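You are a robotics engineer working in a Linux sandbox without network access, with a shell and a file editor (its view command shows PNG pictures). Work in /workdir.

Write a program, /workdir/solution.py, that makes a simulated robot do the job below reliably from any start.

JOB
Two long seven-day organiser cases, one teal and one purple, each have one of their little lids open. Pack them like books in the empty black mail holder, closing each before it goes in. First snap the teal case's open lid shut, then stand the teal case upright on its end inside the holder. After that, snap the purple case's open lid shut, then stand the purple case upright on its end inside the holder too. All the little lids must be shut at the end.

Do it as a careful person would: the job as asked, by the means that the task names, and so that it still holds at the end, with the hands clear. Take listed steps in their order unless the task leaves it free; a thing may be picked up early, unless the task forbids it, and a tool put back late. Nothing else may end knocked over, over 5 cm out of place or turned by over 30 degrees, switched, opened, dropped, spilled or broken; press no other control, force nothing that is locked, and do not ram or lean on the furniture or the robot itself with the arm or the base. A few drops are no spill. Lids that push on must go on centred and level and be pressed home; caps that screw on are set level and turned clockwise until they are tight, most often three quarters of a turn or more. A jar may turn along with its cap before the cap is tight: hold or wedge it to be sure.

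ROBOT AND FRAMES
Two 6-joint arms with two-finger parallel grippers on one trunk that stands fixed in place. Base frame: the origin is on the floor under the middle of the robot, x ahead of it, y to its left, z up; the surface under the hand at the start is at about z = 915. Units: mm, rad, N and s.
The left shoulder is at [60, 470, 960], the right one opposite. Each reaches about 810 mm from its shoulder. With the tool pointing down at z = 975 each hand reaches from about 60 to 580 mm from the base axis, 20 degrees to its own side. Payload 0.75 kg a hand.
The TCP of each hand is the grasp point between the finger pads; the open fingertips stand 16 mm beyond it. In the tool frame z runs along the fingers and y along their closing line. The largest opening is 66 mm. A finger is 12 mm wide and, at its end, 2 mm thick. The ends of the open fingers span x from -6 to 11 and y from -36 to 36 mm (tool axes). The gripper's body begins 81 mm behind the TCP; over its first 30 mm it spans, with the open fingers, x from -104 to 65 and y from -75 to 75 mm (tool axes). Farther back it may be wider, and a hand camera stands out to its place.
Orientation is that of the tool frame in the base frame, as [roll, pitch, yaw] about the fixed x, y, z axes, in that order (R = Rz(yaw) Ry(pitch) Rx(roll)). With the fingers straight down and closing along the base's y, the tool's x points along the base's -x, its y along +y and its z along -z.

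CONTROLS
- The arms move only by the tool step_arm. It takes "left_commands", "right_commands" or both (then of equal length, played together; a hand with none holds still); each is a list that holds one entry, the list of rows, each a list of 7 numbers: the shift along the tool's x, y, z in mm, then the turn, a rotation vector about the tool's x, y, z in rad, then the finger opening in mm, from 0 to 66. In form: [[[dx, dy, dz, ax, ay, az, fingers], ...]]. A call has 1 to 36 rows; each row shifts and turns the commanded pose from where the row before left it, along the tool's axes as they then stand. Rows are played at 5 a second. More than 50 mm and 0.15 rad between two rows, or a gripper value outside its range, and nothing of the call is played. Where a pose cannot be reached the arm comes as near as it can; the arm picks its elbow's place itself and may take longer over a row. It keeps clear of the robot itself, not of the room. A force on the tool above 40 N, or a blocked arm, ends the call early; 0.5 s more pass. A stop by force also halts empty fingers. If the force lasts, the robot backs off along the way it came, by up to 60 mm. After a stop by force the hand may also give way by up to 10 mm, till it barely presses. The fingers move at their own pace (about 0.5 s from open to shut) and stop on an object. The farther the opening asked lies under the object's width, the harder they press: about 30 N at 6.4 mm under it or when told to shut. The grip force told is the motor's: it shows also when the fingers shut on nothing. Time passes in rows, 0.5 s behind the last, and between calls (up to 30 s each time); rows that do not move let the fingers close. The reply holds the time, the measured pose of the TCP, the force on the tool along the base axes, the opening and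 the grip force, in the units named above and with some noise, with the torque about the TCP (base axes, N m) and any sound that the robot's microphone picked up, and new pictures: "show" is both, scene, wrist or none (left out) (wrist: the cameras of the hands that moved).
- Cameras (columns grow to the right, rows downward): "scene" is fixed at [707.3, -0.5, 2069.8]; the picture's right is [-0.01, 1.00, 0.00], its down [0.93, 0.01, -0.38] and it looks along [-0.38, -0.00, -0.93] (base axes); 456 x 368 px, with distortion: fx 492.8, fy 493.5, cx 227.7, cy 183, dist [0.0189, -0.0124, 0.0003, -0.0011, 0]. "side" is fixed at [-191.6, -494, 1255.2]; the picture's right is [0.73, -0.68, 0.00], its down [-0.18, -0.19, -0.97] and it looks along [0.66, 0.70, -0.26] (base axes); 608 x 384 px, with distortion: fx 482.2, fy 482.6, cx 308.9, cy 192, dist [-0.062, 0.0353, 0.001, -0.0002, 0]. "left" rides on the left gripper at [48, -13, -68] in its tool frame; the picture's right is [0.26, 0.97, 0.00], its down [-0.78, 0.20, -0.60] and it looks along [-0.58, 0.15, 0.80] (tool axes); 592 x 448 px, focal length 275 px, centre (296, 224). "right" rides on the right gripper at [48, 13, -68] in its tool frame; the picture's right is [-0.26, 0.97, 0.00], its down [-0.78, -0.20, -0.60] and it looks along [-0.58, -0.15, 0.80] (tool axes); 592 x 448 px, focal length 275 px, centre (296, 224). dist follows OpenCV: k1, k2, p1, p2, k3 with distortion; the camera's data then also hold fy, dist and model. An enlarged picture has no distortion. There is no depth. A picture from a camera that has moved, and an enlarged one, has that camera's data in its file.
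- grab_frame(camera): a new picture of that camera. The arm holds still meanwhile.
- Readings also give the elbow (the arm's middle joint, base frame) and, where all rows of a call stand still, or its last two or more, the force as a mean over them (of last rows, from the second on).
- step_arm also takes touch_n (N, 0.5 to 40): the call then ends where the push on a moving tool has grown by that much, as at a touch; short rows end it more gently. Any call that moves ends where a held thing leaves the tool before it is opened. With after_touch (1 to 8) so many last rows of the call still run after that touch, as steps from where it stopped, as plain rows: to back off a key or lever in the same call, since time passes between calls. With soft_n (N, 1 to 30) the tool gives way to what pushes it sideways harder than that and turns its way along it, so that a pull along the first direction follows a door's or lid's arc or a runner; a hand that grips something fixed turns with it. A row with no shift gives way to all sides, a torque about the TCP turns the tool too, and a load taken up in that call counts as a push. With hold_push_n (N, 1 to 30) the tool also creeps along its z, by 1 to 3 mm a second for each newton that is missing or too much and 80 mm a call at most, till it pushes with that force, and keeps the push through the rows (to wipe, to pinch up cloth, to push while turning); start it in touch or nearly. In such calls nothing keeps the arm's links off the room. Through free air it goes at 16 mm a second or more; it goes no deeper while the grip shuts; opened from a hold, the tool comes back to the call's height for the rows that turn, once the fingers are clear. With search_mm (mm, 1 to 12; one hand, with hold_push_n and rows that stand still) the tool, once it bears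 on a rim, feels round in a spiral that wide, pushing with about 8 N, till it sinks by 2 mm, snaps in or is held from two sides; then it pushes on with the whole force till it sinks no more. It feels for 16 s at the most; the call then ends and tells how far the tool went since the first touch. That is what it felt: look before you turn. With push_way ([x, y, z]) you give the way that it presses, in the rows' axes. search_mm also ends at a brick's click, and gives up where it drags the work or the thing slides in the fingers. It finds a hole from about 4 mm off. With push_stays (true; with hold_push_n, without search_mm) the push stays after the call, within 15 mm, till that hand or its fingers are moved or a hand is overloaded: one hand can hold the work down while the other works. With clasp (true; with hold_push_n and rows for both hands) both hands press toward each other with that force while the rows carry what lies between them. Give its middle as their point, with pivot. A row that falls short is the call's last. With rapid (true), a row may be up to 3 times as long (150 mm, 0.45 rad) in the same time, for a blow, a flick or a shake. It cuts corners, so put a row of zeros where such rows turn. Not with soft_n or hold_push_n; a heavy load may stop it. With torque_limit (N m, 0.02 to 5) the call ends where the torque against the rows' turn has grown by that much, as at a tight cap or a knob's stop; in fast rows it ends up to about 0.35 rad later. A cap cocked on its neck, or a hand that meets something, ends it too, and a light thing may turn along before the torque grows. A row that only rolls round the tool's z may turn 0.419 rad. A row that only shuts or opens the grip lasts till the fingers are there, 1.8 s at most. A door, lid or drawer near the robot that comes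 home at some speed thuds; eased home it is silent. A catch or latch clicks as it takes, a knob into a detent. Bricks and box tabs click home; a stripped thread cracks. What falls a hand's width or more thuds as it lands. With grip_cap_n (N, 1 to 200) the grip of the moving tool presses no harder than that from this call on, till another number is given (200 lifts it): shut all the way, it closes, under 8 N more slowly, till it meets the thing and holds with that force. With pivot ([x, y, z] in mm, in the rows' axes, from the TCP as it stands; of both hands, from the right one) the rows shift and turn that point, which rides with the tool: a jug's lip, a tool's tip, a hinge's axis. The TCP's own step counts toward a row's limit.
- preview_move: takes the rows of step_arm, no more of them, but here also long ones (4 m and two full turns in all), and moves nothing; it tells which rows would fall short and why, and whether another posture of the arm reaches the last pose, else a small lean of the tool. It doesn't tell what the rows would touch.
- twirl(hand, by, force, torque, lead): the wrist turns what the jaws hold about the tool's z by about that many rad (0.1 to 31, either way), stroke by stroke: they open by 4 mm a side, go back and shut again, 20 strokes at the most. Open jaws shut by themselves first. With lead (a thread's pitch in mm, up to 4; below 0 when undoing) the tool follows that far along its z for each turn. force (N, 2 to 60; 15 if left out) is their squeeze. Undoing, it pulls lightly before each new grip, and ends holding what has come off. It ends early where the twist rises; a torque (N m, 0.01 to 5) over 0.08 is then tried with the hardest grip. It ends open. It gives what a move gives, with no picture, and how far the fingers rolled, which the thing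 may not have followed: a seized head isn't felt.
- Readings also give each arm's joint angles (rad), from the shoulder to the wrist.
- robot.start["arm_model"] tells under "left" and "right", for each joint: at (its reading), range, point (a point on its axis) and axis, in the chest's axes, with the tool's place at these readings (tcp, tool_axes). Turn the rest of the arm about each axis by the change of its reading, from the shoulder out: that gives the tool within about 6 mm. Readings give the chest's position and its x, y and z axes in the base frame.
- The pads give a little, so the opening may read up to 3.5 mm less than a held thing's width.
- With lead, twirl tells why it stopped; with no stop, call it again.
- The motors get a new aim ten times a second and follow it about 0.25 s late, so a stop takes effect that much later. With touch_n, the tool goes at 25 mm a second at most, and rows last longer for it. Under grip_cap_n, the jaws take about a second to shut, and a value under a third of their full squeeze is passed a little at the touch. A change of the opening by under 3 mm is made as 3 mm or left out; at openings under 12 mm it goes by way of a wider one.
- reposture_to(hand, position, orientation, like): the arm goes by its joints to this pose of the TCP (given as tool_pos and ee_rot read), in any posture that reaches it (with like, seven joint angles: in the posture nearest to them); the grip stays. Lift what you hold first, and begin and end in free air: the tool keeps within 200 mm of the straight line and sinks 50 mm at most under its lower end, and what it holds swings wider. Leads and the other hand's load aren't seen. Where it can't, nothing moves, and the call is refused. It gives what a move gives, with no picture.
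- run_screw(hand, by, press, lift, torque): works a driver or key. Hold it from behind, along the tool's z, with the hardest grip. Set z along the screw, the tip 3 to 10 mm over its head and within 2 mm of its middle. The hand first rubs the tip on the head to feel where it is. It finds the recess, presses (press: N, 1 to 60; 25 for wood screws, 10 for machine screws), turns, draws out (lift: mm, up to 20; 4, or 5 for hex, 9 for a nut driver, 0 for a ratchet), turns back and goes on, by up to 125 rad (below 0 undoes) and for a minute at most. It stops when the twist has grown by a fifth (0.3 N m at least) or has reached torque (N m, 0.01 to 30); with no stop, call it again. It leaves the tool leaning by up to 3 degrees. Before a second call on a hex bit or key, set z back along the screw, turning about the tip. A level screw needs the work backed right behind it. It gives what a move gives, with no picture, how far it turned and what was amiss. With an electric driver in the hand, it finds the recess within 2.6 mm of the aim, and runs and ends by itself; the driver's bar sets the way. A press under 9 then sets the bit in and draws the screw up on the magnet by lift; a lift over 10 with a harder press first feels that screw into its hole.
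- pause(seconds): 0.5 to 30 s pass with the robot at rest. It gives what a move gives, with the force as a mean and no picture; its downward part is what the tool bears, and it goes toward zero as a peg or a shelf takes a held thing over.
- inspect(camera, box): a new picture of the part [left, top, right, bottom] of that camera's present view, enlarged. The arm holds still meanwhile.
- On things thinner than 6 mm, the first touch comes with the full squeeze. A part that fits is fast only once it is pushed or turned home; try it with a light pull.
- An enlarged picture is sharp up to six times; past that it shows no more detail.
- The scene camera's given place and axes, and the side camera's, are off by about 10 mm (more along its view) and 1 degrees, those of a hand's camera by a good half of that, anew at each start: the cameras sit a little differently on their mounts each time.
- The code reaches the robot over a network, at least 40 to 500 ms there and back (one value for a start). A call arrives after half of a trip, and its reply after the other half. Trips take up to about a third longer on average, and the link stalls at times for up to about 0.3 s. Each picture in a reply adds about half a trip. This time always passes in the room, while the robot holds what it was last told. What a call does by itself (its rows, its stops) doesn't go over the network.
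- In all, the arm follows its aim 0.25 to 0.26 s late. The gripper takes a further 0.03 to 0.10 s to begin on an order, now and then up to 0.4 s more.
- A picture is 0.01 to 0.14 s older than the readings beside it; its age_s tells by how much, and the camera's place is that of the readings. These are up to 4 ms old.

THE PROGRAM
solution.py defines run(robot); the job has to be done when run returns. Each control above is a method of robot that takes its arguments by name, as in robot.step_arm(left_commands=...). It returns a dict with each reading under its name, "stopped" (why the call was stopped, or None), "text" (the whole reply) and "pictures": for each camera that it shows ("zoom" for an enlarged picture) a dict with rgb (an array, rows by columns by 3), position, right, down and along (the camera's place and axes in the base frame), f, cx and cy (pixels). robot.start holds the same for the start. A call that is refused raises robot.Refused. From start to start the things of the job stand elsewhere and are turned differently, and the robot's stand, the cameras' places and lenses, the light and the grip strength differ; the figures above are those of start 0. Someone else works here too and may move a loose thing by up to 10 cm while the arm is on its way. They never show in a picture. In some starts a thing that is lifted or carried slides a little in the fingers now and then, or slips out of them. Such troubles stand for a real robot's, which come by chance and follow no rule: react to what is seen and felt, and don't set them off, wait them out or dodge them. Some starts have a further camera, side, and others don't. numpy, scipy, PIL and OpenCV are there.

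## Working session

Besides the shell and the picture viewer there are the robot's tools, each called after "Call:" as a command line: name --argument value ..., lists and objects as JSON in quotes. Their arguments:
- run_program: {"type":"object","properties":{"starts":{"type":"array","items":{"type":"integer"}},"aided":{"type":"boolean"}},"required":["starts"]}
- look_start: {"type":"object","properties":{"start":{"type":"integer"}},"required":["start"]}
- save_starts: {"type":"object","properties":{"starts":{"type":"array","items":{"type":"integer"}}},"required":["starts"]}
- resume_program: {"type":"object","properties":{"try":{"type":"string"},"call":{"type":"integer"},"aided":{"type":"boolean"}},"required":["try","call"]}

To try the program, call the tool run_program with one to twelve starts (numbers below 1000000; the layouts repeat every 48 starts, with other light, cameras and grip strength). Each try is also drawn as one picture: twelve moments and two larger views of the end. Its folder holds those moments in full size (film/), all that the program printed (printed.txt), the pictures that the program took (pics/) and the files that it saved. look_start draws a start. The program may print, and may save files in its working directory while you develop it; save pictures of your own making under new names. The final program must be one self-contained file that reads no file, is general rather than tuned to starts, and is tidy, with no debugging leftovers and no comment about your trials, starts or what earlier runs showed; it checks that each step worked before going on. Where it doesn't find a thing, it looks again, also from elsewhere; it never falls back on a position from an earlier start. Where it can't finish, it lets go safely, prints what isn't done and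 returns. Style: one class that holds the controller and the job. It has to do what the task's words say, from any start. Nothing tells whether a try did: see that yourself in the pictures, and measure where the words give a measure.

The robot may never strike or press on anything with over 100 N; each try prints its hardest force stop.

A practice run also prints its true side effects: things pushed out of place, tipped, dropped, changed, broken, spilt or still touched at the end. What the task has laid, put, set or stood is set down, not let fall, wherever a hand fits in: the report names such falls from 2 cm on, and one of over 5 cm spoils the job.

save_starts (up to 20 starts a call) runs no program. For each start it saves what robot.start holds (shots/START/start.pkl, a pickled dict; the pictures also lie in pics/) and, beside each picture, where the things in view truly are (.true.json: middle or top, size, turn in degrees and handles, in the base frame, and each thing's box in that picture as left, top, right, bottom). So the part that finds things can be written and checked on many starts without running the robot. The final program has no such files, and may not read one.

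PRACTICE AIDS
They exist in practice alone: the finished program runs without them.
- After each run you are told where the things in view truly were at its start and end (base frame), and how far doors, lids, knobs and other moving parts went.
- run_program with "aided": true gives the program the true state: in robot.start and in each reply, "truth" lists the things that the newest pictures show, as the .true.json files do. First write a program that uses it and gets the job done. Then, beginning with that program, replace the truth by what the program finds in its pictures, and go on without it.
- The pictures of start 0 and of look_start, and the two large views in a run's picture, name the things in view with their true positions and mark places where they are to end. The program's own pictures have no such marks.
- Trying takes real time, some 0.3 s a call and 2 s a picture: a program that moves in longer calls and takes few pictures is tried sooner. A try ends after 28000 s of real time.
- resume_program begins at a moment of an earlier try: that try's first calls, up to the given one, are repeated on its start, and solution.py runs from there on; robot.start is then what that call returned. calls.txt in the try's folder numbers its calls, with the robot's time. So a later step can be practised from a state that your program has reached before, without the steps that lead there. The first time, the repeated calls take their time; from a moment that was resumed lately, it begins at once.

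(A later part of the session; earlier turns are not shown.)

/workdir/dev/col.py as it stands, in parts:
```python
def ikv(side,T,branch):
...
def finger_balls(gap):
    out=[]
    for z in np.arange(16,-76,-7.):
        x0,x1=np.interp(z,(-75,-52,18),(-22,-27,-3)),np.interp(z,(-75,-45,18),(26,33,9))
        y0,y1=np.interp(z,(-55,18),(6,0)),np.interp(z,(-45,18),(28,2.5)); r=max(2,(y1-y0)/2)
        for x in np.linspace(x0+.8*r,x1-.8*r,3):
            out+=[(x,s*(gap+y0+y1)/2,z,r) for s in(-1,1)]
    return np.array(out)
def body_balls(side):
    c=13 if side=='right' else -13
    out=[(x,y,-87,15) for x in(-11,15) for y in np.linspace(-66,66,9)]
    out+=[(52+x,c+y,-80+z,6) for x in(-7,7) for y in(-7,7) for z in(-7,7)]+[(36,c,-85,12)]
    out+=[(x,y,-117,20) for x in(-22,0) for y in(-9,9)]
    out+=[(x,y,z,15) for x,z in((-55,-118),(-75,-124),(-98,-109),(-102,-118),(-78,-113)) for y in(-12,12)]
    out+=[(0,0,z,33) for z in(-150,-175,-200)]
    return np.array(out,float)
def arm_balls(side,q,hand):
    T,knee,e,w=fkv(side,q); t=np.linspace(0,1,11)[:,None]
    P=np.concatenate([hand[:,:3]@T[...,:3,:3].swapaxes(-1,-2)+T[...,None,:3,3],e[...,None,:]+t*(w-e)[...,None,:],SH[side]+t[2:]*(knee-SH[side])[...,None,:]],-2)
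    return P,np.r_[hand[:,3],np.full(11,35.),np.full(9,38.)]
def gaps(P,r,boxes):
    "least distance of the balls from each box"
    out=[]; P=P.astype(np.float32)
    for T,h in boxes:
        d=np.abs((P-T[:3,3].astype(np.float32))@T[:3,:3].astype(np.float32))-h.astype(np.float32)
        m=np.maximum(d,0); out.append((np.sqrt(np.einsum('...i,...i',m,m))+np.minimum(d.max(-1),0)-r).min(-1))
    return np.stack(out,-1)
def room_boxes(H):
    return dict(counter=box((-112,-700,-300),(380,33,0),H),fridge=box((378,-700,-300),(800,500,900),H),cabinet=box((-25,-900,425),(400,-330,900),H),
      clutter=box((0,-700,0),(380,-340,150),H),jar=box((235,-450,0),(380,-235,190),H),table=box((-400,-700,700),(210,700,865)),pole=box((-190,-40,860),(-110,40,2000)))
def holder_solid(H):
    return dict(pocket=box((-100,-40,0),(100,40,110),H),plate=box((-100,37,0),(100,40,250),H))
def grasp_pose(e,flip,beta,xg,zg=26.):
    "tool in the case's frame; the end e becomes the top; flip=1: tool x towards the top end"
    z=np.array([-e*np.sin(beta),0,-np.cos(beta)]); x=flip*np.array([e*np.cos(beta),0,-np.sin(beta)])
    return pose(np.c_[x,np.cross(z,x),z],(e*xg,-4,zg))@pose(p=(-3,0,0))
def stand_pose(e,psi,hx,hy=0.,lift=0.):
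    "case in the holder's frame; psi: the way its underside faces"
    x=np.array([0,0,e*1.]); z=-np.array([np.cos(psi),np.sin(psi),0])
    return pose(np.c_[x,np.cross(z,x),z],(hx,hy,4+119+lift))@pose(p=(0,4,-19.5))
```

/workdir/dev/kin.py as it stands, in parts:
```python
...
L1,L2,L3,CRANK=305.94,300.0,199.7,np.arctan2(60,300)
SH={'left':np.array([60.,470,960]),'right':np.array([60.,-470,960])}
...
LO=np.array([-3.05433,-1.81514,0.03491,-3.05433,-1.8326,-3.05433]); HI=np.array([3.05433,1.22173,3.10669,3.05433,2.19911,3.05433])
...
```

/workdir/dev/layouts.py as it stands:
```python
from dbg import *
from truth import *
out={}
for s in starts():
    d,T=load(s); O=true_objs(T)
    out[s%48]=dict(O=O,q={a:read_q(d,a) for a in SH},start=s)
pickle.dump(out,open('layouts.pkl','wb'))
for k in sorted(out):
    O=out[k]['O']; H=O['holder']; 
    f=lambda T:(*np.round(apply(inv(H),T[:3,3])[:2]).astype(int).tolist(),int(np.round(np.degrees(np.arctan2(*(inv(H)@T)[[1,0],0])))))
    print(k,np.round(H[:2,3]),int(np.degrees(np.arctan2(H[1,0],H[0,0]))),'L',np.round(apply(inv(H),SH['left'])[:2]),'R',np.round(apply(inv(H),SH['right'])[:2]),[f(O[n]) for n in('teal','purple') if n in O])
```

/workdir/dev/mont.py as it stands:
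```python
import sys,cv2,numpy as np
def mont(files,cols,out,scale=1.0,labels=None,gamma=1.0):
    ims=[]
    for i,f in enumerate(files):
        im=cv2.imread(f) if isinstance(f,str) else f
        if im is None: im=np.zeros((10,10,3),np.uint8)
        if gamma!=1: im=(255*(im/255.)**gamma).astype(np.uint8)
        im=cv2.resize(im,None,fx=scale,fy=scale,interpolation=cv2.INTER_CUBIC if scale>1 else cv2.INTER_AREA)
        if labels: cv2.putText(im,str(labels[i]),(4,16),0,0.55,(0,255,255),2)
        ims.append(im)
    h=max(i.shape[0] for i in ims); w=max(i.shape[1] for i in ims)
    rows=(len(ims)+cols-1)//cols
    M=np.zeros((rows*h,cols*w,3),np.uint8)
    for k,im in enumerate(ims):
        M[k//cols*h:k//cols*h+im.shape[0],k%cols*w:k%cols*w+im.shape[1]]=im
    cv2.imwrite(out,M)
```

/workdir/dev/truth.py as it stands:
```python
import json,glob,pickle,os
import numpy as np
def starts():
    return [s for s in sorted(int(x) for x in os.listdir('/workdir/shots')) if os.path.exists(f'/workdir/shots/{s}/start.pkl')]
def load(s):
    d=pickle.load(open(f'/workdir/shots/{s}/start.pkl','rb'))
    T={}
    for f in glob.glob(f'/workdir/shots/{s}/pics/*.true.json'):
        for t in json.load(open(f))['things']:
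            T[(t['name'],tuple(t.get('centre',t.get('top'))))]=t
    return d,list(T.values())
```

```bash
cd /workdir/dev; sed -i "s/    out\[s%48\]=/    if 'holder' not in O: O['holder']=pose(p=(325,-31,915))\n    out[s%48]=/" layouts.py; python layouts.py | tail -17; ls ../shots/29/pics; python -c "
from mont import mont
import glob
mont(sorted(glob.glob('../shots/29/pics/*.png')),2,'m1.png',1.1,gamma=.7)
"
```

```text
29 [325. -31.] 0 L [-265.  501.] R [-265. -439.] [(-11, -179, -4), (25, -249, -180)]
30 [375. 120.] 0 L [-315.  350.] R [-315. -590.] [(-9, -148, -174), (25, -250, 180)]
31 [325. -30.] 0 L [-265.  500.] R [-265. -440.] [(125, -95, 170), (-16, -233, -15)]
32 [375.  20.] 0 L [-315.  450.] R [-315. -490.] [(-5, -185, -179), (25, -250, 180)]
33 [286. 244.] 45 L [ -0. 320.] R [-665. -345.] [(12, -88, -5), (18, -259, 18)]
34 [475. 120.] 0 L [-415.  350.] R [-415. -590.] [(-2, -165, 176), (25, -250, -180)]
35 [425. -30.] 0 L [-365.  500.] R [-365. -440.] [(-86, -212, 88), (81, -238, -165)]
36 [325. -30.] 0 L [-265.  500.] R [-265. -440.] [(-3, -128, -171), (33, -245, -7)]
37 [375. 120.] 0 L [-315.  350.] R [-315. -590.] [(29, -88, 2), (25, -250, -180)]
38 [375.  20.] 0 L [-315.  450.] R [-315. -490.] [(60, -117, 5), (22, -235, -19)]
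39 [322.  67.] 45 L [100. 470.] R [-565. -194.] [(114, -134, -157), (25, -250, -180)]
40 [216. 315.] 45 L [ -1. 220.] R [-665. -445.] [(35, -105, 10), (92, -229, 171)]
41 [325. -30.] 0 L [-265.  500.] R [-265. -440.] [(32, -125, -170), (7, -255, -2)]
43 [475.  20.] 0 L [-415.  450.] R [-415. -490.] [(10, -122, -170), (73, -215, 180)]
44 [325.  70.] 0 L [-265.  400.] R [-265. -540.] [(0, -154, -177), (55, -259, -12)]
45 [216. 244.] 45 L [ 49. 270.] R [-615. -395.] [(21, -165, 179), (25, -250, -180)]
47 [325. -30.] 0 L [-265.  500.] R [-265. -440.] [(48, -112, -179), (50, -249, 167)]
000_left.json
000_left.png
000_left.true.json
000_right.json
000_right.png
000_right.true.json
000_scene.json
000_scene.png
000_scene.true.json
000_side.json
000_side.png
000_side.true.json
```

View /workdir/dev/m1.png

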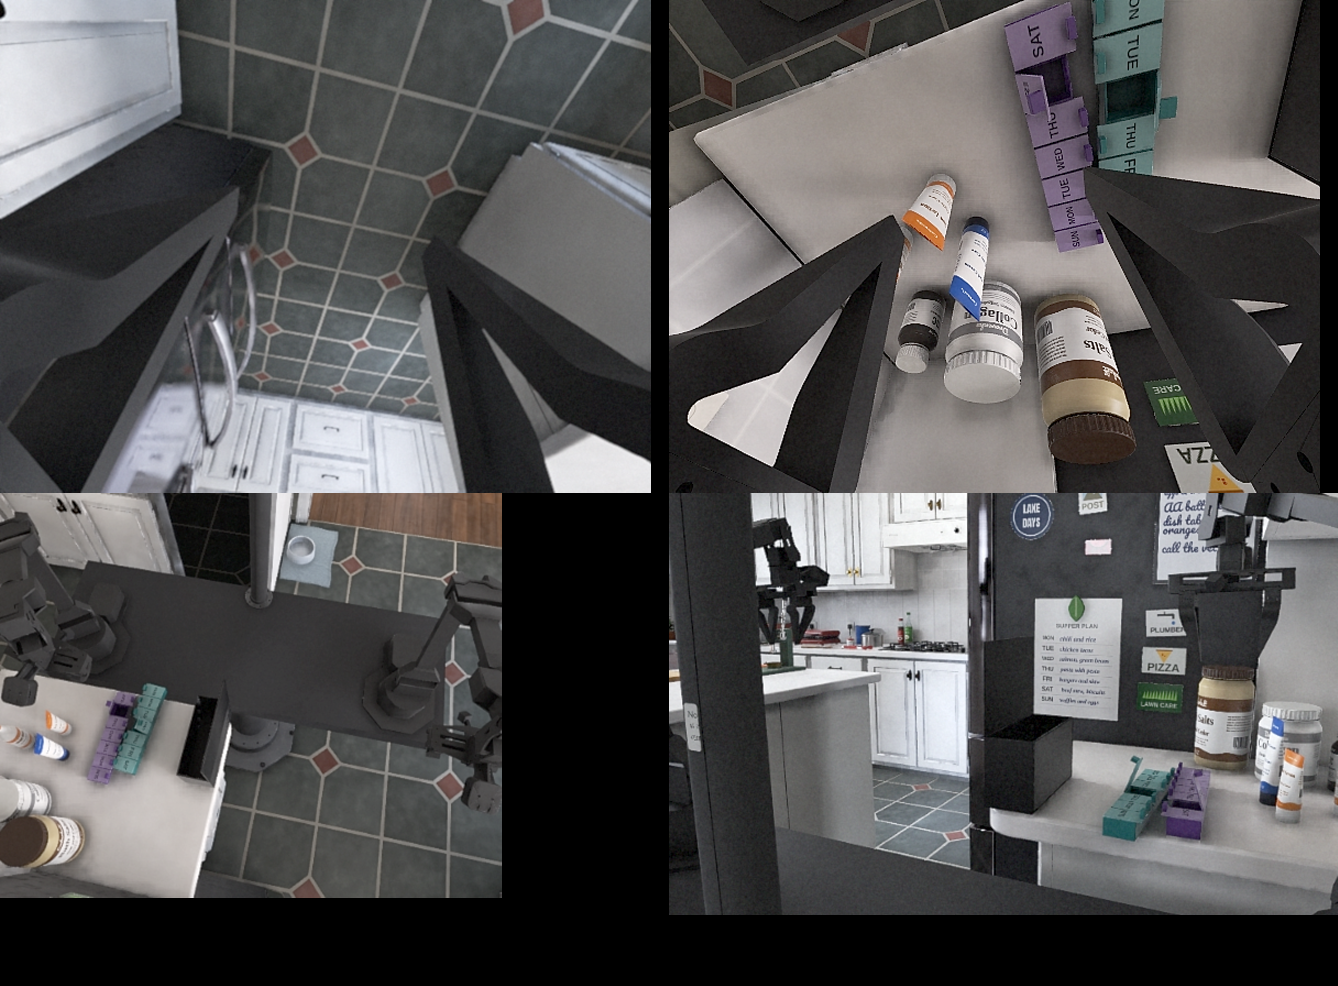

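```bash
cd /workdir/dev; cat > f1.py <<'EOF'
from dbg import *
exec(open('col.py').read())
import itertools,time
Ls=pickle.load(open('layouts.pkl','rb'))
Hs={}
for k,L in Ls.items():
    H=L['O']['holder']; Hs.setdefault((int(round(np.degrees(np.arctan2(H[1,0],H[0,0]))/45)),int(H[0,3]),int(round(H[1,3]/5)*5)),H)
def vmargin(q): return np.nan_to_num(np.minimum(np.minimum(q-LO,HI-q).min(-1),np.minimum(abs(q[...,4])-.15,(q[...,2]-CRANK-.25))),nan=-1)
PS=np.radians(np.arange(-180,180,15)); HX=np.array([-60,-30,0,30,60.])
for key in sorted(Hs):
    H=Hs[key]; boxes=list({**room_boxes(H),**holder_solid(H)}.values())
    print(key)
    for side in SH:
        hand=np.vstack([finger_balls(64),body_balls(side)])
        for flip in(1,-1):
          txt=''
          for xg in(34,68,102):
            txt+=f' | xg{xg}:'
            for beta in(0,15,30,45,60,75,90):
                G=grasp_pose(1,flip,np.radians(beta),xg)
                combos=list(itertools.product(PS,HX))
                T=np.array([[H@stand_pose(1,p,x,0,l)@G for l in(0,60,125)] for p,x in combos])
                best=(-99,)
                n=0
                for br in(1,-1):
                    q=ikv(side,T,br); ok=(vmargin(q)>.06).all(1)&(abs(np.diff(q,axis=1)).max((1,2))<1)
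                    if not ok.any(): continue
                    c=gaps(*arm_balls(side,q[ok],hand),boxes).min((1,2)); n+=(c>10).sum()
                    i=c.argmax(); best=max(best,(c[i],np.degrees(combos[np.flatnonzero(ok)[i]][0])))
                txt+=f' {n:2d}' if n else '  .'
          if any(ch.isdigit() for ch in txt.replace('xg34','').replace('xg68','').replace('xg102','')): print('   ',side[0],'A' if flip>0 else 'B',txt)
EOF
time python f1.py
```

```text
(0, 325, -30)
    r A  | xg34: 30 30 30 35 17  .  . | xg68: 30 30 30 29  4  .  . | xg102: 30 30 28 16  .  .  .
    r B  | xg34: 30 30 30 38 20  .  . | xg68: 30 30 30 31  6  .  . | xg102: 30 30 28 20  .  .  .
(0, 325, 70)
    r A  | xg34: 30 28 26 13  .  .  . | xg68: 28 26 22  2  .  .  . | xg102: 28 24 12  .  .  .  .
    r B  | xg34: 30 28 26 12  .  .  . | xg68: 28 26 22  .  .  .  . | xg102: 28 24 10  .  .  .  .
(0, 375, -30)
    r A  | xg34: 30 30 28 30  8  .  . | xg68: 30 30 26 19  .  .  . | xg102: 30 28 22  6  .  .  .
    r B  | xg34: 30 30 28 30  8  .  . | xg68: 30 30 26 20  .  .  . | xg102: 30 28 22  9  .  .  .
(0, 375, 15)
    r A  | xg34: 30 30 26 17  .  .  . | xg68: 30 28 22  6  .  .  . | xg102: 28 26 16  .  .  .  .
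    r B  | xg34: 30 28 26 16  .  .  . | xg68: 30 28 22  8  .  .  . | xg102: 28 24 14  .  .  .  .
(0, 375, 20)
    r A  | xg34: 30 30 26 16  .  .  . | xg68: 30 28 22  6  .  .  . | xg102: 28 26 16  .  .  .  .
    r B  | xg34: 30 30 26 16  .  .  . | xg68: 30 28 22  8  .  .  . | xg102: 28 26 14  .  .  .  .
(0, 375, 70)
    r A  | xg34: 30 26 20  4  .  .  . | xg68: 28 26 12  .  .  .  . | xg102: 26 18  6  .  .  .  .
    r B  | xg34: 30 26 16  3  .  .  . | xg68: 28 22 10  .  .  .  . | xg102: 26 18  2  .  .  .  .
(0, 375, 120)
    r A  | xg34: 26 22  8  .  .  .  . | xg68: 22 14  2  .  .  .  . | xg102: 20 10  .  .  .  .  .
    r B  | xg34: 26 20  6  .  .  .  . | xg68: 22 16  2  .  .  .  . | xg102: 18  8  .  .  .  .  .
(0, 425, -30)
    r A  | xg34: 30 28 24 19  2  .  . | xg68: 28 26 20  9  .  .  . | xg102: 28 22 14  2  .  .  .
    r B  | xg34: 30 28 24 18  1  .  . | xg68: 28 26 20 10  .  .  . | xg102: 28 22 10  1  .  .  .
(0, 425, 170)
    r A  | xg34: 10  2  .  .  .  .  . | xg68:  6  .  .  .  .  .  . | xg102:  2  .  .  .  .  .  .
    r B  | xg34: 10  2  .  .  .  .  . | xg68:  6  .  .  .  .  .  . | xg102:  2  .  .  .  .  .  .
(0, 475, 20)
    r A  | xg34: 22 18 10  .  .  .  . | xg68: 22 14  6  .  .  .  . | xg102: 18 10  2  .  .  .  .
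    r B  | xg34: 22 18  8  1  .  .  . | xg68: 22 12  4  .  .  .  . | xg102: 18  8  .  .  .  .  .
(0, 475, 120)
    r A  | xg34: 10  4  .  .  .  .  . | xg68:  8  2  .  .  .  .  . | xg102:  4  .  .  .  .  .  .
    r B  | xg34: 10  4  .  .  .  .  . | xg68:  6  2  .  .  .  .  . | xg102:  4  .  .  .  .  .  .
(1, 216, 245)
    l B  | xg34:  .  .  .  .  .  .  3 | xg68:  .  .  .  .  .  .  . | xg102:  .  .  .  .  .  .  .
    r A  | xg34:  2  .  .  .  .  .  . | xg68:  .  .  .  .  .  .  . | xg102:  .  .  .  .  .  .  .
    r B  | xg34:  2  .  .  .  .  .  . | xg68:  .  .  .  .  .  .  . | xg102:  .  .  .  .  .  .  .
(1, 216, 315)
    l B  | xg34:  .  .  .  .  .  .  2 | xg68:  .  .  .  .  .  .  . | xg102:  .  .  .  .  .  .  .
(1, 251, 210)
    l B  | xg34:  .  .  .  .  .  .  3 | xg68:  .  .  .  .  .  .  . | xg102:  .  .  .  .  .  .  .
    r A  | xg34:  2  2  .  .  .  .  . | xg68:  2  .  .  .  .  .  . | xg102:  .  .  .  .  .  .  .
    r B  | xg34:  2  .  .  .  .  .  . | xg68:  2  .  .  .  .  .  . | xg102:  .  .  .  .  .  .  .
(1, 251, 280)
    l B  | xg34:  .  .  .  .  .  .  2 | xg68:  .  .  .  .  .  .  . | xg102:  .  .  .  .  .  .  .
(1, 286, 245)
    l B  | xg34:  .  .  .  .  .  .  2 | xg68:  .  .  .  .  .  .  . | xg102:  .  .  .  .  .  .  .
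(1, 286, 315)
    l B  | xg34:  .  .  .  .  .  .  3 | xg68:  .  .  .  .  .  .  . | xg102:  .  .  .  .  .  .  .
(1, 322, 65)
    r A  | xg34: 12  8  4  4  .  .  . | xg68: 10  6  2  2  .  .  . | xg102:  8  2  .  .  .  .  .
    r B  | xg34: 12  8  4  2  .  .  . | xg68:  8  4  2  .  .  .  . | xg102:  8  2  .  .  .  .  .
(1, 322, 140)
    r A  | xg34:  4  2  .  .  .  .  . | xg68:  4  2  .  .  .  .  . | xg102:  2  .  .  .  .  .  .
    r B  | xg34:  4  2  .  .  .  .  . | xg68:  2  .  .  .  .  .  . | xg102:  2  .  .  .  .  .  .
(1, 392, 140)
real	0m50.661s
user	0m50.402s
sys	0m0.251s
```

```bash
cd /workdir/dev; cat > f2.py <<'EOF'
from dbg import *
exec(open('col.py').read())
import itertools,time
Ls=pickle.load(open('layouts.pkl','rb'))
Hs={}
for k,L in Ls.items():
    H=L['O']['holder']; Hs.setdefault((int(round(np.degrees(np.arctan2(H[1,0],H[0,0]))/45)),int(H[0,3]),int(round(H[1,3]/5)*5)),H)
def vmargin(q): return np.nan_to_num(np.minimum(np.minimum(q-LO,HI-q).min(-1),np.minimum(abs(q[...,4])-.15,(q[...,2]-CRANK-.25))),nan=-1)
PS=np.radians(np.arange(-180,180,10)); 
for key in sorted(Hs):
    if key[0]==0 and key[2]<100: continue
    H=Hs[key]; B={**room_boxes(H),**holder_solid(H)}; boxes=list(B.values())
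    print(key)
    for side in ['left']:
        hand=np.vstack([finger_balls(62),body_balls(side)])
        for flip in(1,-1):
          for hx in(-55,0,55):
            txt=''
            for beta in(0,15,30,45,55,65,75,90):
                G=grasp_pose(1,flip,np.radians(beta),108)
                # keep the case 7 mm off the front wall
                T=np.array([[H@stand_pose(1,p,hx,min(0,-30+19.5*abs(np.sin(p))+26*abs(np.cos(p))),l)@G for l in(0,40,125)] for p in PS])
                best=(-99,0,'')
                for br in(1,-1):
                    q=ikv(side,T,br); ok=(vmargin(q)>.05).all(1)&(abs(np.diff(q,axis=1)).max((1,2))<1)
                    if not ok.any(): continue
                    c=gaps(*arm_balls(side,q[ok],hand),boxes).min(1); i=c.min(1).argmax()
                    best=max(best,(c[i].min(),np.degrees(PS[np.flatnonzero(ok)[i]]),list(B)[c[i].argmin()][:2]))
                txt+=f' b{beta}:{best[0]:3.0f}@{best[1]:4.0f}' if best[0]>-5 else f' b{beta}:    .   '
            print('   ',side[0],'A' if flip>0 else 'B',f'{hx:3d}',txt)
EOF
time python f2.py
```

```text
(0, 375, 120)
    l A -55  b0:  4@  40 b15:  2@  30 b30: -3@  20 b45:    .    b55:    .    b65:    .    b75:    .    b90:    .   
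    l A   0  b0:  4@  40 b15:  2@  30 b30: -3@  20 b45:    .    b55:    .    b65:    .    b75:    .    b90:    .   
    l A  55  b0:  2@  30 b15:    .    b30:    .    b45:    .    b55:    .    b65:    .    b75:    .    b90:    .   
    l B -55  b0:  4@  40 b15:  2@  30 b30: -3@  20 b45:    .    b55:    .    b65:    .    b75:    .    b90:    .   
    l B   0  b0:  4@  40 b15:  2@  30 b30:    .    b45:    .    b55:    .    b65:    .    b75:    .    b90:    .   
    l B  55  b0:  2@  30 b15:    .    b30:    .    b45:    .    b55:    .    b65:    .    b75:    .    b90:    .   
(0, 425, 170)
    l A -55  b0:  7@  50 b15:  3@  40 b30:  2@  30 b45: -4@  20 b55:    .    b65:    .    b75:    .    b90:    .   
    l A   0  b0:  7@  50 b15:  3@  40 b30: -3@  20 b45:    .    b55:    .    b65:    .    b75:    .    b90:    .   
    l A  55  b0:  4@  40 b15:  2@  30 b30:    .    b45:    .    b55:    .    b65:    .    b75:    .    b90:    .   
    l B -55  b0:  7@  50 b15:  3@  40 b30:  2@  30 b45: -4@  20 b55:    .    b65:    .    b75:    .    b90:    .   
    l B   0  b0:  4@  40 b15:  2@  30 b30: -3@  20 b45:    .    b55:    .    b65:    .    b75:    .    b90:    .   
    l B  55  b0:  4@  40 b15:  2@  30 b30:    .    b45:    .    b55:    .    b65:    .    b75:    .    b90:    .   
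(0, 475, 120)
    l A -55  b0:  2@  30 b15: -2@  20 b30:    .    b45:    .    b55:    .    b65:    .    b75:    .    b90:    .   
    l A   0  b0:  2@  30 b15: -2@  20 b30:    .    b45:    .    b55:    .    b65:    .    b75:    .    b90:    .   
    l A  55  b0:    .    b15:    .    b30:    .    b45:    .    b55:    .    b65:    .    b75:    .    b90:    .   
    l B -55  b0:  2@  30 b15: -2@  20 b30:    .    b45:    .    b55:    .    b65:    .    b75:    .    b90:    .   
    l B   0  b0: -2@  20 b15:    .    b30:    .    b45:    .    b55:    .    b65:    .    b75:    .    b90:    .   
    l B  55  b0:    .    b15:    .    b30:    .    b45:    .    b55:    .    b65:    .    b75:    .    b90:    .   
(1, 216, 245)
    l A -55  b0: -4@ -40 b15:    .    b30:    .    b45:    .    b55:    .    b65:  2@ -90 b75: 10@ -90 b90:    .   
    l A   0  b0:    .    b15:    .    b30:    .    b45:    .    b55:    .    b65:  2@ -90 b75: 10@ -90 b90:    .   
    l A  55  b0: -4@-140 b15:    .    b30:    .    b45:    .    b55:    .    b65:    .    b75:  1@-100 b90:    .   
    l B -55  b0: -4@ -40 b15:    .    b30:    .    b45:    .    b55:    .    b65:  0@ -90 b75:  8@ -90 b90:    .   
    l B   0  b0:    .    b15:    .    b30:    .    b45:    .    b55:    .    b65:  0@ -90 b75:  8@ -90 b90:    .   
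    l B  55  b0: -4@-140 b15:    .    b30:    .    b45:    .    b55:    .    b65:  0@ -90 b75:  8@ -90 b90:    .   
(1, 216, 315)
    l A -55  b0: -4@ -40 b15:    .    b30:    .    b45:    .    b55:    .    b65:  2@ -90 b75: 10@ -90 b90:    .   
    l A   0  b0:    .    b15:    .    b30:    .    b45:    .    b55:    .    b65:    .    b75:  1@-100 b90:    .   
    l A  55  b0: -4@-140 b15:    .    b30:    .    b45:    .    b55:    .    b65:  2@ -90 b75: 10@ -90 b90:    .   
    l B -55  b0: -4@ -40 b15:    .    b30:    .    b45:    .    b55:    .    b65:  0@ -90 b75:  8@ -90 b90:    .   
    l B   0  b0:    .    b15:    .    b30:    .    b45:    .    b55:    .    b65:  0@ -90 b75:  8@ -90 b90:    .   
    l B  55  b0: -4@-140 b15:    .    b30:    .    b45:    .    b55:    .    b65:  0@ -90 b75:  8@ -90 b90:    .   
(1, 251, 210)
    l A -55  b0: -4@ -40 b15:    .    b30:    .    b45:    .    b55:    .    b65:  2@ -90 b75: 10@ -90 b90:    .   
    l A   0  b0:    .    b15:    .    b30:    .    b45:    .    b55:    .    b65:  2@ -90 b75: 10@ -90 b90:    .   
    l A  55  b0: -4@-140 b15:    .    b30:    .    b45:    .    b55:    .    b65:    .    b75:  1@-100 b90:    .   
    l B -55  b0: -4@ -40 b15:    .    b30:    .    b45:    .    b55:    .    b65:  0@ -90 b75:  8@ -90 b90:    .   
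    l B   0  b0:    .    b15:    .    b30:    .    b45:    .    b55:    .    b65:  0@ -90 b75:  8@ -90 b90:    .   
    l B  55  b0: -4@-140 b15:    .    b30:    .    b45:    .    b55:    .    b65:  0@ -90 b75:  8@ -90 b90:    .   
(1, 251, 280)
    l A -55  b0: -4@ -40 b15:    .    b30:    .    b45:    .    b55:    .    b65:  2@ -90 b75: 10@ -90 b90:    .   
    l A   0  b0:    .    b15:    .    b30:    .    b45:    .    b55:    .    b65:    .    b75:  1@-100 b90:    .   
    l A  55  b0: -4@-140 b15:    .    b30:    .    b45:    .    b55:    .    b65:  2@ -90 b75: 10@ -90 b90:    .   
    l B -55  b0: -4@ -40 b15:    .    b30:    .    b45:    .    b55:    .    b65:  0@ -90 b75:  8@ -90 b90:    .   
    l B   0  b0:    .    b15:    .    b30:    .    b45:    .    b55:    .    b65:  0@ -90 b75:  8@ -90 b90:    .   
    l B  55  b0: -4@-140 b15:    .    b30:    .    b45:    .    b55:    .    b65:  0@ -90 b75:  8@ -90 b90:    .   
(1, 286, 245)
    l A -55  b0: -4@ -40 b15:    .    b30:    .    b45:    .    b55:    .    b65:  2@ -90 b75: 10@ -90 b90:    .   
    l A   0  b0:    .    b15:    .    b30:    .    b45:    .    b55:    .    b65:    .    b75:  1@-100 b90:    .   
    l A  55  b0: -4@-140 b15:    .    b30:    .    b45:    .    b55:    .    b65:  2@ -90 b75: 10@ -90 b90:    .   
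    l B -55  b0: -4@ -40 b15:    .    b30:    .    b45:    .    b55:    .    b65:  0@ -90 b75:  8@ -90 b90:    .   
    l B   0  b0:    .    b15:    .    b30:    .    b45:    .    b55:    .    b65:  0@ -90 b75:  8@ -90 b90:    .   
    l B  55  b0: -4@-140 b15:    .    b30:    .    b45:    .    b55:    .    b65:  0@ -90 b75:  8@ -90 b90:    .   
(1, 286, 315)
    l A -55  b0: -4@ -40 b15:    .    b30:    .    b45:    .    b55:    .    b65:    .    b75:  1@ -80 b90:    .   
    l A   0  b0:    .    b15:    .    b30:    .    b45:    .    b55:    .    b65:  2@ -90 b75: 10@ -90 b90:    .   
    l A  55  b0: -4@-140 b15:    .    b30:    .    b45:    .    b55:    .    b65:  2@ -90 b75: 10@ -90 b90:    .   
    l B -55  b0: -4@ -40 b15:    .    b30:    .    b45:    .    b55:    .    b65:  0@ -90 b75:  8@ -90 b90:    .   
    l B   0  b0:    .    b15:    .    b30:    .    b45:    .    b55:    .    b65:  0@ -90 b75:  8@ -90 b90:    .   
    l B  55  b0: -4@-140 b15:    .    b30:    .    b45:    .    b55:    .    b65:  0@ -90 b75:  8@ -90 b90:    .   
(1, 322, 65)
    l A -55  b0: -4@ -40 b15:    .    b30:    .    b45:    .    b55:    .    b65:    .    b75:    .    b90:    .   
    l A   0  b0:    .    b15:    .    b30:    .    b45:    .    b55:    .    b65:    .    b75:    .    b90:    .   
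    l A  55  b0: -4@-140 b15:    .    b30:    .    b45:    .    b55:    .    b65:    .    b75:    .    b90:    .   
    l B -55  b0: -4@ -40 b15:    .    b30:    .    b45:    .    b55:    .    b65:    .    b75:    .    b90:    .   
    l B   0  b0:    .    b15:    .    b30:    .    b45:    .    b55:    .    b65:    .    b75:    .    b90:    .   
    l B  55  b0: -4@-140 b15:    .    b30:    .    b45:    .    b55:    .    b65:    .    b75:    .    b90:    .   
(1, 322, 140)
    l A -55  b0: -4@ -40 b15:    .    b30:    .    b45:    .    b55:    .    b65:    .    b75:    .    b90:    .   
    l A   0  b0:    .    b15:    .    b30:    .    b45:    .    b55:    .    b65:    .    b75:    .    b90:    .   
    l A  55  b0: -4@-140 b15:    .    b30:    .    b45:    .    b55:    .    b65:    .    b75:    .    b90:    .   
    l B -55  b0: -4@ -40 b15:    .    b30:    .    b45:    .    b55:    .    b65:    .    b75:    .    b90:    .   
    l B   0  b0:    .    b15:    .    b30:    .    b45:    .    b55:    .    b65:    .    b75:    .    b90:    .   
    l B  55  b0: -4@-140 b15:    .    b30:    .    b45:    .    b55:    .    b65:    .    b75:    .    b90:    .   
(1, 392, 140)
    l A -55  b0: -4@ -40 b15:    .    b30:    .    b45:    .    b55:    .    b65:    .    b75:    .    b90:    .   
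    l A   0  b0:    .    b15:    .    b30:    .    b45:    .    b55:    .    b65:    .    b75:    .    b90:    .   
    l A  55  b0: -4@-140 b15:    .    b30:    .    b45:    .    b55:    .    b65:    .    b75:    .    b90:    .   
    l B -55  b0: -4@ -40 b15:    .    b30:    .    b45:    .    b55:    .    b65:    .    b75:    .    b90:    .   
    l B   0  b0:    .    b15:    .    b30:    .    b45:    .    b55:    .    b65:    .    b75:    .    b90:    .   
    l B  55  b0: -4@-140 b15:    .    b30:    .    b45:    .    b55:    .    b65:    .    b75:    .    b90:    .   
real	0m7.369s
user	0m7.461s
sys	0m0.057s
```

```bash
cd /workdir/dev; cat > f3.py <<'EOF'
from dbg import *
exec(open('col.py').read())
import itertools,time
Ls=pickle.load(open('layouts.pkl','rb'))
Hs={}
for k,L in Ls.items():
    H=L['O']['holder']; Hs.setdefault((int(round(np.degrees(np.arctan2(H[1,0],H[0,0]))/45)),int(H[0,3]),int(round(H[1,3]/5)*5)),H)
def vmargin(q): return np.nan_to_num(np.minimum(np.minimum(q-LO,HI-q).min(-1),np.minimum(abs(q[...,4])-.15,(q[...,2]-CRANK-.25))),nan=-1)
PS=np.radians(np.arange(-180,180,10)); 
for key in sorted(Hs):
    if key[0]==0 : continue
    H=Hs[key]; B={**room_boxes(H),**holder_solid(H)}; boxes=list(B.values())
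    print(key)
    for side in ['left','right']:
        hand=np.vstack([finger_balls(62),body_balls(side)])
        for xg in (34,112):
          for hx in(-1,0,1):
            txt=''
            for beta in(0,15,30,45,60,75,90,105,120):
              best=(-99,0,'')
              for flip in(1,-1):
                G=grasp_pose(1,flip,np.radians(beta),xg)
                T=np.array([[H@stand_pose(1,p,hx*(91-19.5*abs(np.cos(p))-26*abs(np.sin(p))),min(0,-31+19.5*abs(np.sin(p))+26*abs(np.cos(p))),l)@G for l in(0,20)] for p in PS])
                for br in(1,-1):
                    q=ikv(side,T,br); ok=(vmargin(q)>.05).all(1)&(abs(np.diff(q,axis=1)).max((1,2))<1)
                    if not ok.any(): continue
                    c=gaps(*arm_balls(side,q[ok],hand),boxes).min(1); i=c.min(1).argmax()
                    best=max(best,(c[i].min(),np.degrees(PS[np.flatnonzero(ok)[i]]),list(B)[c[i].argmin()][:2]))
              txt+=f' b{beta}:{best[0]:3.0f}@{best[1]:4.0f}' if best[0]>0 else f' b{beta}:    .   '
            if '@' in txt: print('   ',side[0],f'{xg:3d} {hx:2d}',txt)
EOF
time python f3.py
```

```text
(1, 216, 245)
    l  34 -1  b0:    .    b15:    .    b30:  4@ 140 b45: 12@ 120 b60: 29@  80 b75: 23@  90 b90: 10@  80 b105: 22@ -90 b120: 28@ -90
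    l  34  0  b0:    .    b15:    .    b30:  2@ 150 b45:  8@ 130 b60: 29@  80 b75: 23@  90 b90: 10@ 100 b105: 22@ -90 b120: 28@ -90
    l  34  1  b0:    .    b15:    .    b30:    .    b45:  5@  40 b60: 29@  80 b75: 22@  80 b90: 10@  80 b105: 12@-100 b120: 24@ -90
    l 112 -1  b0:    .    b15:    .    b30:  2@ 150 b45:  0@ 150 b60:  2@ 140 b75: 19@ 110 b90: 34@  90 b105: 23@  90 b120: 11@  90
    l 112  0  b0:    .    b15:    .    b30:    .    b45:    .    b60:  2@ -90 b75: 19@ 110 b90: 34@  90 b105: 23@  90 b120: 11@  90
    l 112  1  b0:    .    b15:    .    b30:    .    b45:    .    b60:  0@ -90 b75: 11@ -90 b90: 32@  90 b105: 21@  90 b120:  9@  90
    r  34 -1  b0: 24@  90 b15: 26@  80 b30: 18@  70 b45:    .    b60:    .    b75:    .    b90:    .    b105:    .    b120:    .   
    r  34  0  b0: 16@  70 b15: 11@  60 b30:  4@  40 b45:    .    b60:    .    b75:    .    b90:    .    b105:    .    b120:    .   
    r  34  1  b0:  4@  40 b15:    .    b30:    .    b45:    .    b60:    .    b75:    .    b90:    .    b105:    .    b120:    .   
    r 112 -1  b0: 27@  80 b15: 18@  70 b30:  6@  50 b45:    .    b60:    .    b75:    .    b90:    .    b105:    .    b120:    .   
    r 112  0  b0: 12@  60 b15:  3@  40 b30:    .    b45:    .    b60:    .    b75:    .    b90:    .    b105:    .    b120:    .   
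(1, 216, 315)
    l  34 -1  b0:    .    b15:    .    b30:  2@ 150 b45:  8@ 130 b60: 29@  80 b75: 23@  90 b90: 10@ 100 b105: 22@ -90 b120: 28@ -90
    l  34  0  b0:    .    b15:    .    b30:    .    b45:  5@ 140 b60: 29@  80 b75: 22@  80 b90: 10@  80 b105: 12@-100 b120: 24@ -90
    l  34  1  b0:    .    b15:    .    b30:  2@  30 b45:  8@  50 b60: 29@  80 b75: 23@  90 b90: 10@  80 b105: 22@ -90 b120: 28@ -90
    l 112 -1  b0:    .    b15:    .    b30:    .    b45:    .    b60:  2@ -90 b75: 29@ 100 b90: 34@  90 b105: 23@  90 b120: 11@  90
    l 112  0  b0:    .    b15:    .    b30:    .    b45:    .    b60:  0@ -90 b75: 18@  70 b90: 32@  90 b105: 21@  90 b120:  9@  90
    l 112  1  b0:    .    b15:    .    b30:    .    b45:    .    b60:  2@ -90 b75: 29@  80 b90: 34@  90 b105: 23@  90 b120: 11@  90
    r  34 -1  b0: 12@  60 b15:  6@  50 b30:    .    b45:    .    b60:    .    b75:    .    b90:    .    b105:    .    b120:    .   
    r 112 -1  b0:  7@  50 b15:    .    b30:    .    b45:    .    b60:    .    b75:    .    b90:    .    b105:    .    b120:    .   
(1, 251, 210)
    l  34 -1  b0:    .    b15:    .    b30:  3@ 140 b45:  8@ 130 b60: 22@ 110 b75: 23@  90 b90: 10@  80 b105: 22@ -90 b120: 18@ -80
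    l  34  0  b0:    .    b15:    .    b30:  2@ 150 b45:  5@ 140 b60: 22@ 110 b75: 22@ 100 b90: 10@ 100 b105: 22@ -90 b120: 10@ -70
    l  34  1  b0:    .    b15:    .    b30:    .    b45:    .    b60: 14@ 120 b75: 22@  80 b90: 10@  80 b105: 12@-100 b120: 10@ -70
    l 112 -1  b0:    .    b15:    .    b30:    .    b45:  0@ 150 b60:  2@ -90 b75: 13@ -90 b90: 34@  90 b105: 23@  90 b120: 11@  90
    l 112  0  b0:    .    b15:    .    b30:    .    b45:    .    b60:  2@ -90 b75: 13@ -90 b90: 34@  90 b105: 23@  90 b120: 11@  90
    l 112  1  b0:    .    b15:    .    b30:    .    b45:    .    b60:  0@ -90 b75: 11@ -90 b90: 32@  90 b105: 21@  90 b120:  9@  90
    r  34 -1  b0: 24@  90 b15: 32@  90 b30: 27@  80 b45: 12@  60 b60:    .    b75:    .    b90:    .    b105:    .    b120:    .   
    r  34  0  b0: 16@  70 b15: 18@  70 b30:  6@  50 b45:    .    b60:    .    b75:    .    b90:    .    b105:    .    b120:    .   
    r  34  1  b0:  7@  50 b15:  3@  40 b30:    .    b45:    .    b60:    .    b75:    .    b90:    .    b105:    .    b120:    .   
    r 112 -1  b0: 27@  80 b15: 26@  80 b30: 11@  60 b45:    .    b60:    .    b75:    .    b90:    .    b105:    .    b120:    .   
    r 112  0  b0: 12@  60 b15:  6@  50 b30:    .    b45:    .    b60:    .    b75:    .    b90:    .    b105:    .    b120:    .   
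    r 112  1  b0:  4@  40 b15:    .    b30:    .    b45:    .    b60:    .    b75:    .    b90:    .    b105:    .    b120:    .   
(1, 251, 280)
    l  34 -1  b0:    .    b15:    .    b30:  2@ 150 b45:  8@ 130 b60: 29@  80 b75: 23@  90 b90: 10@ 100 b105: 22@ -90 b120: 28@ -90
    l  34  0  b0:    .    b15:    .    b30:    .    b45:  5@  40 b60: 29@  80 b75: 22@  80 b90: 10@  80 b105: 12@ -80 b120: 24@ -90
    l  34  1  b0:    .    b15:    .    b30:  2@  30 b45:  8@  50 b60: 29@  80 b75: 23@  90 b90: 10@  80 b105: 22@ -90 b120: 28@ -90
    l 112 -1  b0:    .    b15:    .    b30:    .    b45:    .    b60:  2@ -90 b75: 19@ 110 b90: 34@  90 b105: 23@  90 b120: 11@  90
    l 112  0  b0:    .    b15:    .    b30:    .    b45:    .    b60:  0@ -90 b75: 11@ -90 b90: 32@  90 b105: 21@  90 b120:  9@  90
    l 112  1  b0:    .    b15:    .    b30:    .    b45:    .    b60:  2@ -90 b75: 19@  70 b90: 34@  90 b105: 23@  90 b120: 11@  90
    r  34 -1  b0: 19@  70 b15: 11@  60 b30:  6@  50 b45:    .    b60:    .    b75:    .    b90:    .    b105:    .    b120:    .   
    r  34  0  b0:  7@  50 b15:    .    b30:    .    b45:    .    b60:    .    b75:    .    b90:    .    b105:    .    b120:    .   
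    r 112 -1  b0: 12@  60 b15:  6@  50 b30:    .    b45:    .    b60:    .    b75:    .    b90:    .    b105:    .    b120:    .   
(1, 286, 245)
    l  34 -1  b0:    .    b15:    .    b30:  2@ 150 b45:  5@ 140 b60: 22@ 110 b75: 23@  90 b90: 10@ 100 b105: 22@ -90 b120: 10@ -70
    l  34  0  b0:    .    b15:    .    b30:    .    b45:    .    b60: 14@  60 b75: 22@  80 b90: 10@  80 b105: 12@ -80 b120: 10@ -70
    l  34  1  b0:    .    b15:    .    b30:  2@  30 b45:  5@  40 b60: 22@  70 b75: 23@  90 b90: 10@  80 b105: 22@ -90 b120: 10@-110
    l 112 -1  b0:    .    b15:    .    b30:    .    b45:    .    b60:  2@ -90 b75: 13@ -90 b90: 34@  90 b105: 23@  90 b120: 11@  90
    l 112  0  b0:    .    b15:    .    b30:    .    b45:    .    b60:  0@ -90 b75: 11@ -90 b90: 32@  90 b105: 21@  90 b120:  9@  90
    l 112  1  b0:    .    b15:    .    b30:    .    b45:    .    b60:  2@ -90 b75: 13@ -90 b90: 34@  90 b105: 23@  90 b120: 11@  90
    r  34 -1  b0: 23@  80 b15: 18@  70 b30: 11@  60 b45:    .    b60:    .    b75:    .    b90:    .    b105:    .    b120:    .   
    r  34  0  b0:  7@  50 b15:  6@  50 b30:    .    b45:    .    b60:    .    b75:    .    b90:    .    b105:    .    b120:    .   
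    r 112 -1  b0: 19@  70 b15: 11@  60 b30:    .    b45:    .    b60:    .    b75:    .    b90:    .    b105:    .    b120:    .   
    r 112  0  b0:  4@  40 b15:    .    b30:    .    b45:    .    b60:    .    b75:    .    b90:    .    b105:    .    b120:    .   
(1, 286, 315)
    l  34 -1  b0:    .    b15:    .    b30:    .    b45:  5@ 140 b60: 29@  80 b75: 22@ 100 b90: 10@ 100 b105: 12@ -80 b120: 24@ -90
    l  34  0  b0:    .    b15:    .    b30:  2@  30 b45:  8@  50 b60: 29@  80 b75: 23@  90 b90: 10@  80 b105: 22@ -90 b120: 28@ -90
    l  34  1  b0:    .    b15:    .    b30:  4@  40 b45: 12@  60 b60: 29@  80 b75: 23@  90 b90: 10@ 100 b105: 22@ -90 b120: 28@ -90
    l 112 -1  b0:    .    b15:    .    b30:    .    b45:    .    b60:  0@ -90 b75: 11@ -90 b90: 32@  90 b105: 21@  90 b120:  9@  90
    l 112  0  b0:    .    b15:    .    b30:    .    b45:    .    b60:  2@ -90 b75: 19@  70 b90: 34@  90 b105: 23@  90 b120: 11@  90
    l 112  1  b0:    .    b15:    .    b30:  2@  30 b45:  0@  30 b60:  2@  40 b75: 19@  70 b90: 34@  90 b105: 23@  90 b120: 11@  90
    r  34 -1  b0:  7@  50 b15:  3@  40 b30:    .    b45:    .    b60:    .    b75:    .    b90:    .    b105:    .    b120:    .   
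(1, 322, 65)
    l  34  0  b0:    .    b15:    .    b30:    .    b45:    .    b60:    .    b75:    .    b90: 10@ 100 b105:    .    b120:    .   
    l  34  1  b0:    .    b15:    .    b30:    .    b45:    .    b60:    .    b75:    .    b90: 10@ 100 b105:    .    b120:    .   
    l 112 -1  b0:    .    b15:    .    b30:    .    b45:    .    b60:  2@ -90 b75:  4@-100 b90:    .    b105:    .    b120: 11@  90
    l 112  0  b0:    .    b15:    .    b30:    .    b45:    .    b60:  2@ -90 b75: 13@ -90 b90:    .    b105: 14@ 100 b120: 11@  90
    l 112  1  b0:    .    b15:    .    b30:    .    b45:    .    b60:  0@ -90 b75: 11@ -90 b90:    .    b105: 21@  90 b120:  9@  90
    r  34 -1  b0: 24@  90 b15: 32@  90 b30: 33@  90 b45: 30@  90 b60: 29@  80 b75: 10@  70 b90:    .    b105:    .    b120: 28@ -90
    r  34  0  b0: 24@  90 b15: 32@  90 b30: 27@  80 b45: 20@  70 b60:  5@  50 b75:    .    b90:    .    b105:    .    b120:    .   
    r  34  1  b0: 16@  70 b15: 18@  70 b30: 11@  60 b45:  7@  50 b60:    .    b75:    .    b90:    .    b105:    .    b120:    .   
    r 112 -1  b0: 37@  90 b15: 36@  90 b30: 37@  90 b45: 28@  80 b60:  8@  50 b75:    .    b90:    .    b105:    .    b120:    .   
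    r 112  0  b0: 27@  80 b15: 26@  80 b30: 18@  70 b45:  8@  50 b60:    .    b75:    .    b90:    .    b105:    .    b120:    .   
    r 112  1  b0: 19@  70 b15: 11@  60 b30:  6@  50 b45:    .    b60:    .    b75:    .    b90:    .    b105:    .    b120:    .   
(1, 322, 140)
    l  34 -1  b0:    .    b15:    .    b30:    .    b45:    .    b60:    .    b75: 13@ 110 b90: 10@ 100 b105: 12@ -80 b120:    .   
    l  34  0  b0:    .    b15:    .    b30:    .    b45:    .    b60:    .    b75: 22@ 100 b90: 10@ 100 b105: 12@ -80 b120:    .   
    l  34  1  b0:    .    b15:    .    b30:    .    b45:    .    b60:    .    b75: 22@  80 b90: 10@  80 b105: 13@ -80 b120:    .   
    l 112 -1  b0:    .    b15:    .    b30:    .    b45:    .    b60:  2@ -90 b75: 13@ -90 b90: 11@ -80 b105: 23@  90 b120: 11@  90
    l 112  0  b0:    .    b15:    .    b30:    .    b45:    .    b60:  2@ -90 b75: 11@ -90 b90: 20@ -90 b105: 21@  90 b120: 11@  90
    l 112  1  b0:    .    b15:    .    b30:    .    b45:    .    b60:  0@ -90 b75: 11@ -90 b90: 23@ 100 b105: 21@  90 b120:  9@  90
    r  34 -1  b0: 24@  90 b15: 32@  90 b30: 33@  90 b45: 20@  70 b60:  4@  50 b75:    .    b90:    .    b105:    .    b120:    .   
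    r  34  0  b0: 19@  80 b15: 18@  70 b30: 11@  60 b45:  5@  40 b60:    .    b75:    .    b90:    .    b105:    .    b120:    .   
    r  34  1  b0: 12@  60 b15:  6@  50 b30:  4@  40 b45:    .    b60:    .    b75:    .    b90:    .    b105:    .    b120:    .   
    r 112 -1  b0: 37@  90 b15: 26@  80 b30: 18@  70 b45:  8@  50 b60:    .    b75:    .    b90:    .    b105:    .    b120:    .   
    r 112  0  b0: 19@  70 b15: 11@  60 b30:  6@  50 b45:    .    b60:    .    b75:    .    b90:    .    b105:    .    b120:    .   
    r 112  1  b0:  7@  50 b15:  3@  40 b30:    .    b45:    .    b60:    .    b75:    .    b90:    .    b105:    .    b120:    .   
(1, 392, 140)
    l  34 -1  b0:    .    b15:    .    b30:    .    b45:    .    b60:    .    b75:    .    b90: 10@ 100 b105:    .    b120:    .   
    l  34  0  b0:    .    b15:    .    b30:    .    b45:    .    b60:    .    b75:    .    b90: 10@  80 b105:    .    b120:    .   
    l  34  1  b0:    .    b15:    .    b30:    .    b45:    .    b60:    .    b75:    .    b90: 10@  80 b105:    .    b120:    .   
    l 112 -1  b0:    .    b15:    .    b30:    .    b45:    .    b60:  2@ -90 b75: 13@ -90 b90:    .    b105: 14@ 100 b120: 11@  90
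    l 112  0  b0:    .    b15:    .    b30:    .    b45:    .    b60:  0@ -90 b75: 11@ -90 b90:    .    b105: 21@  90 b120:  9@  90
    l 112  1  b0:    .    b15:    .    b30:    .    b45:    .    b60:  2@ -90 b75: 13@ -90 b90:    .    b105: 14@  80 b120: 11@  90
    r  34 -1  b0: 23@  80 b15: 26@  80 b30: 18@  70 b45:  8@  50 b60:    .    b75:    .    b90:    .    b105:    .    b120:    .   
    r  34  0  b0: 12@  60 b15: 11@  60 b30:  6@  50 b45:    .    b60:    .    b75:    .    b90:    .    b105:    .    b120:    .   
    r  34  1  b0:  4@  40 b15:  2@  30 b30:    .    b45:    .    b60:    .    b75:    .    b90:    .    b105:    .    b120:    .   
    r 112 -1  b0: 19@  70 b15: 18@  70 b30:  6@  50 b45:    .    b60:    .    b75:    .    b90:    .    b105:    .    b120:    .   
    r 112  0  b0: 12@  60 b15:  6@  50 b30:    .    b45:    .    b60:    .    b75:    .    b90:    .    b105:    .    b120:    .   
    r 112  1  b0:  2@  30 b15:    .    b30:    .    b45:    .    b60:    .    b75:    .    b90:    .    b105:    .    b120:    .   
real	0m19.538s
user	0m19.636s
sys	0m0.064s
```

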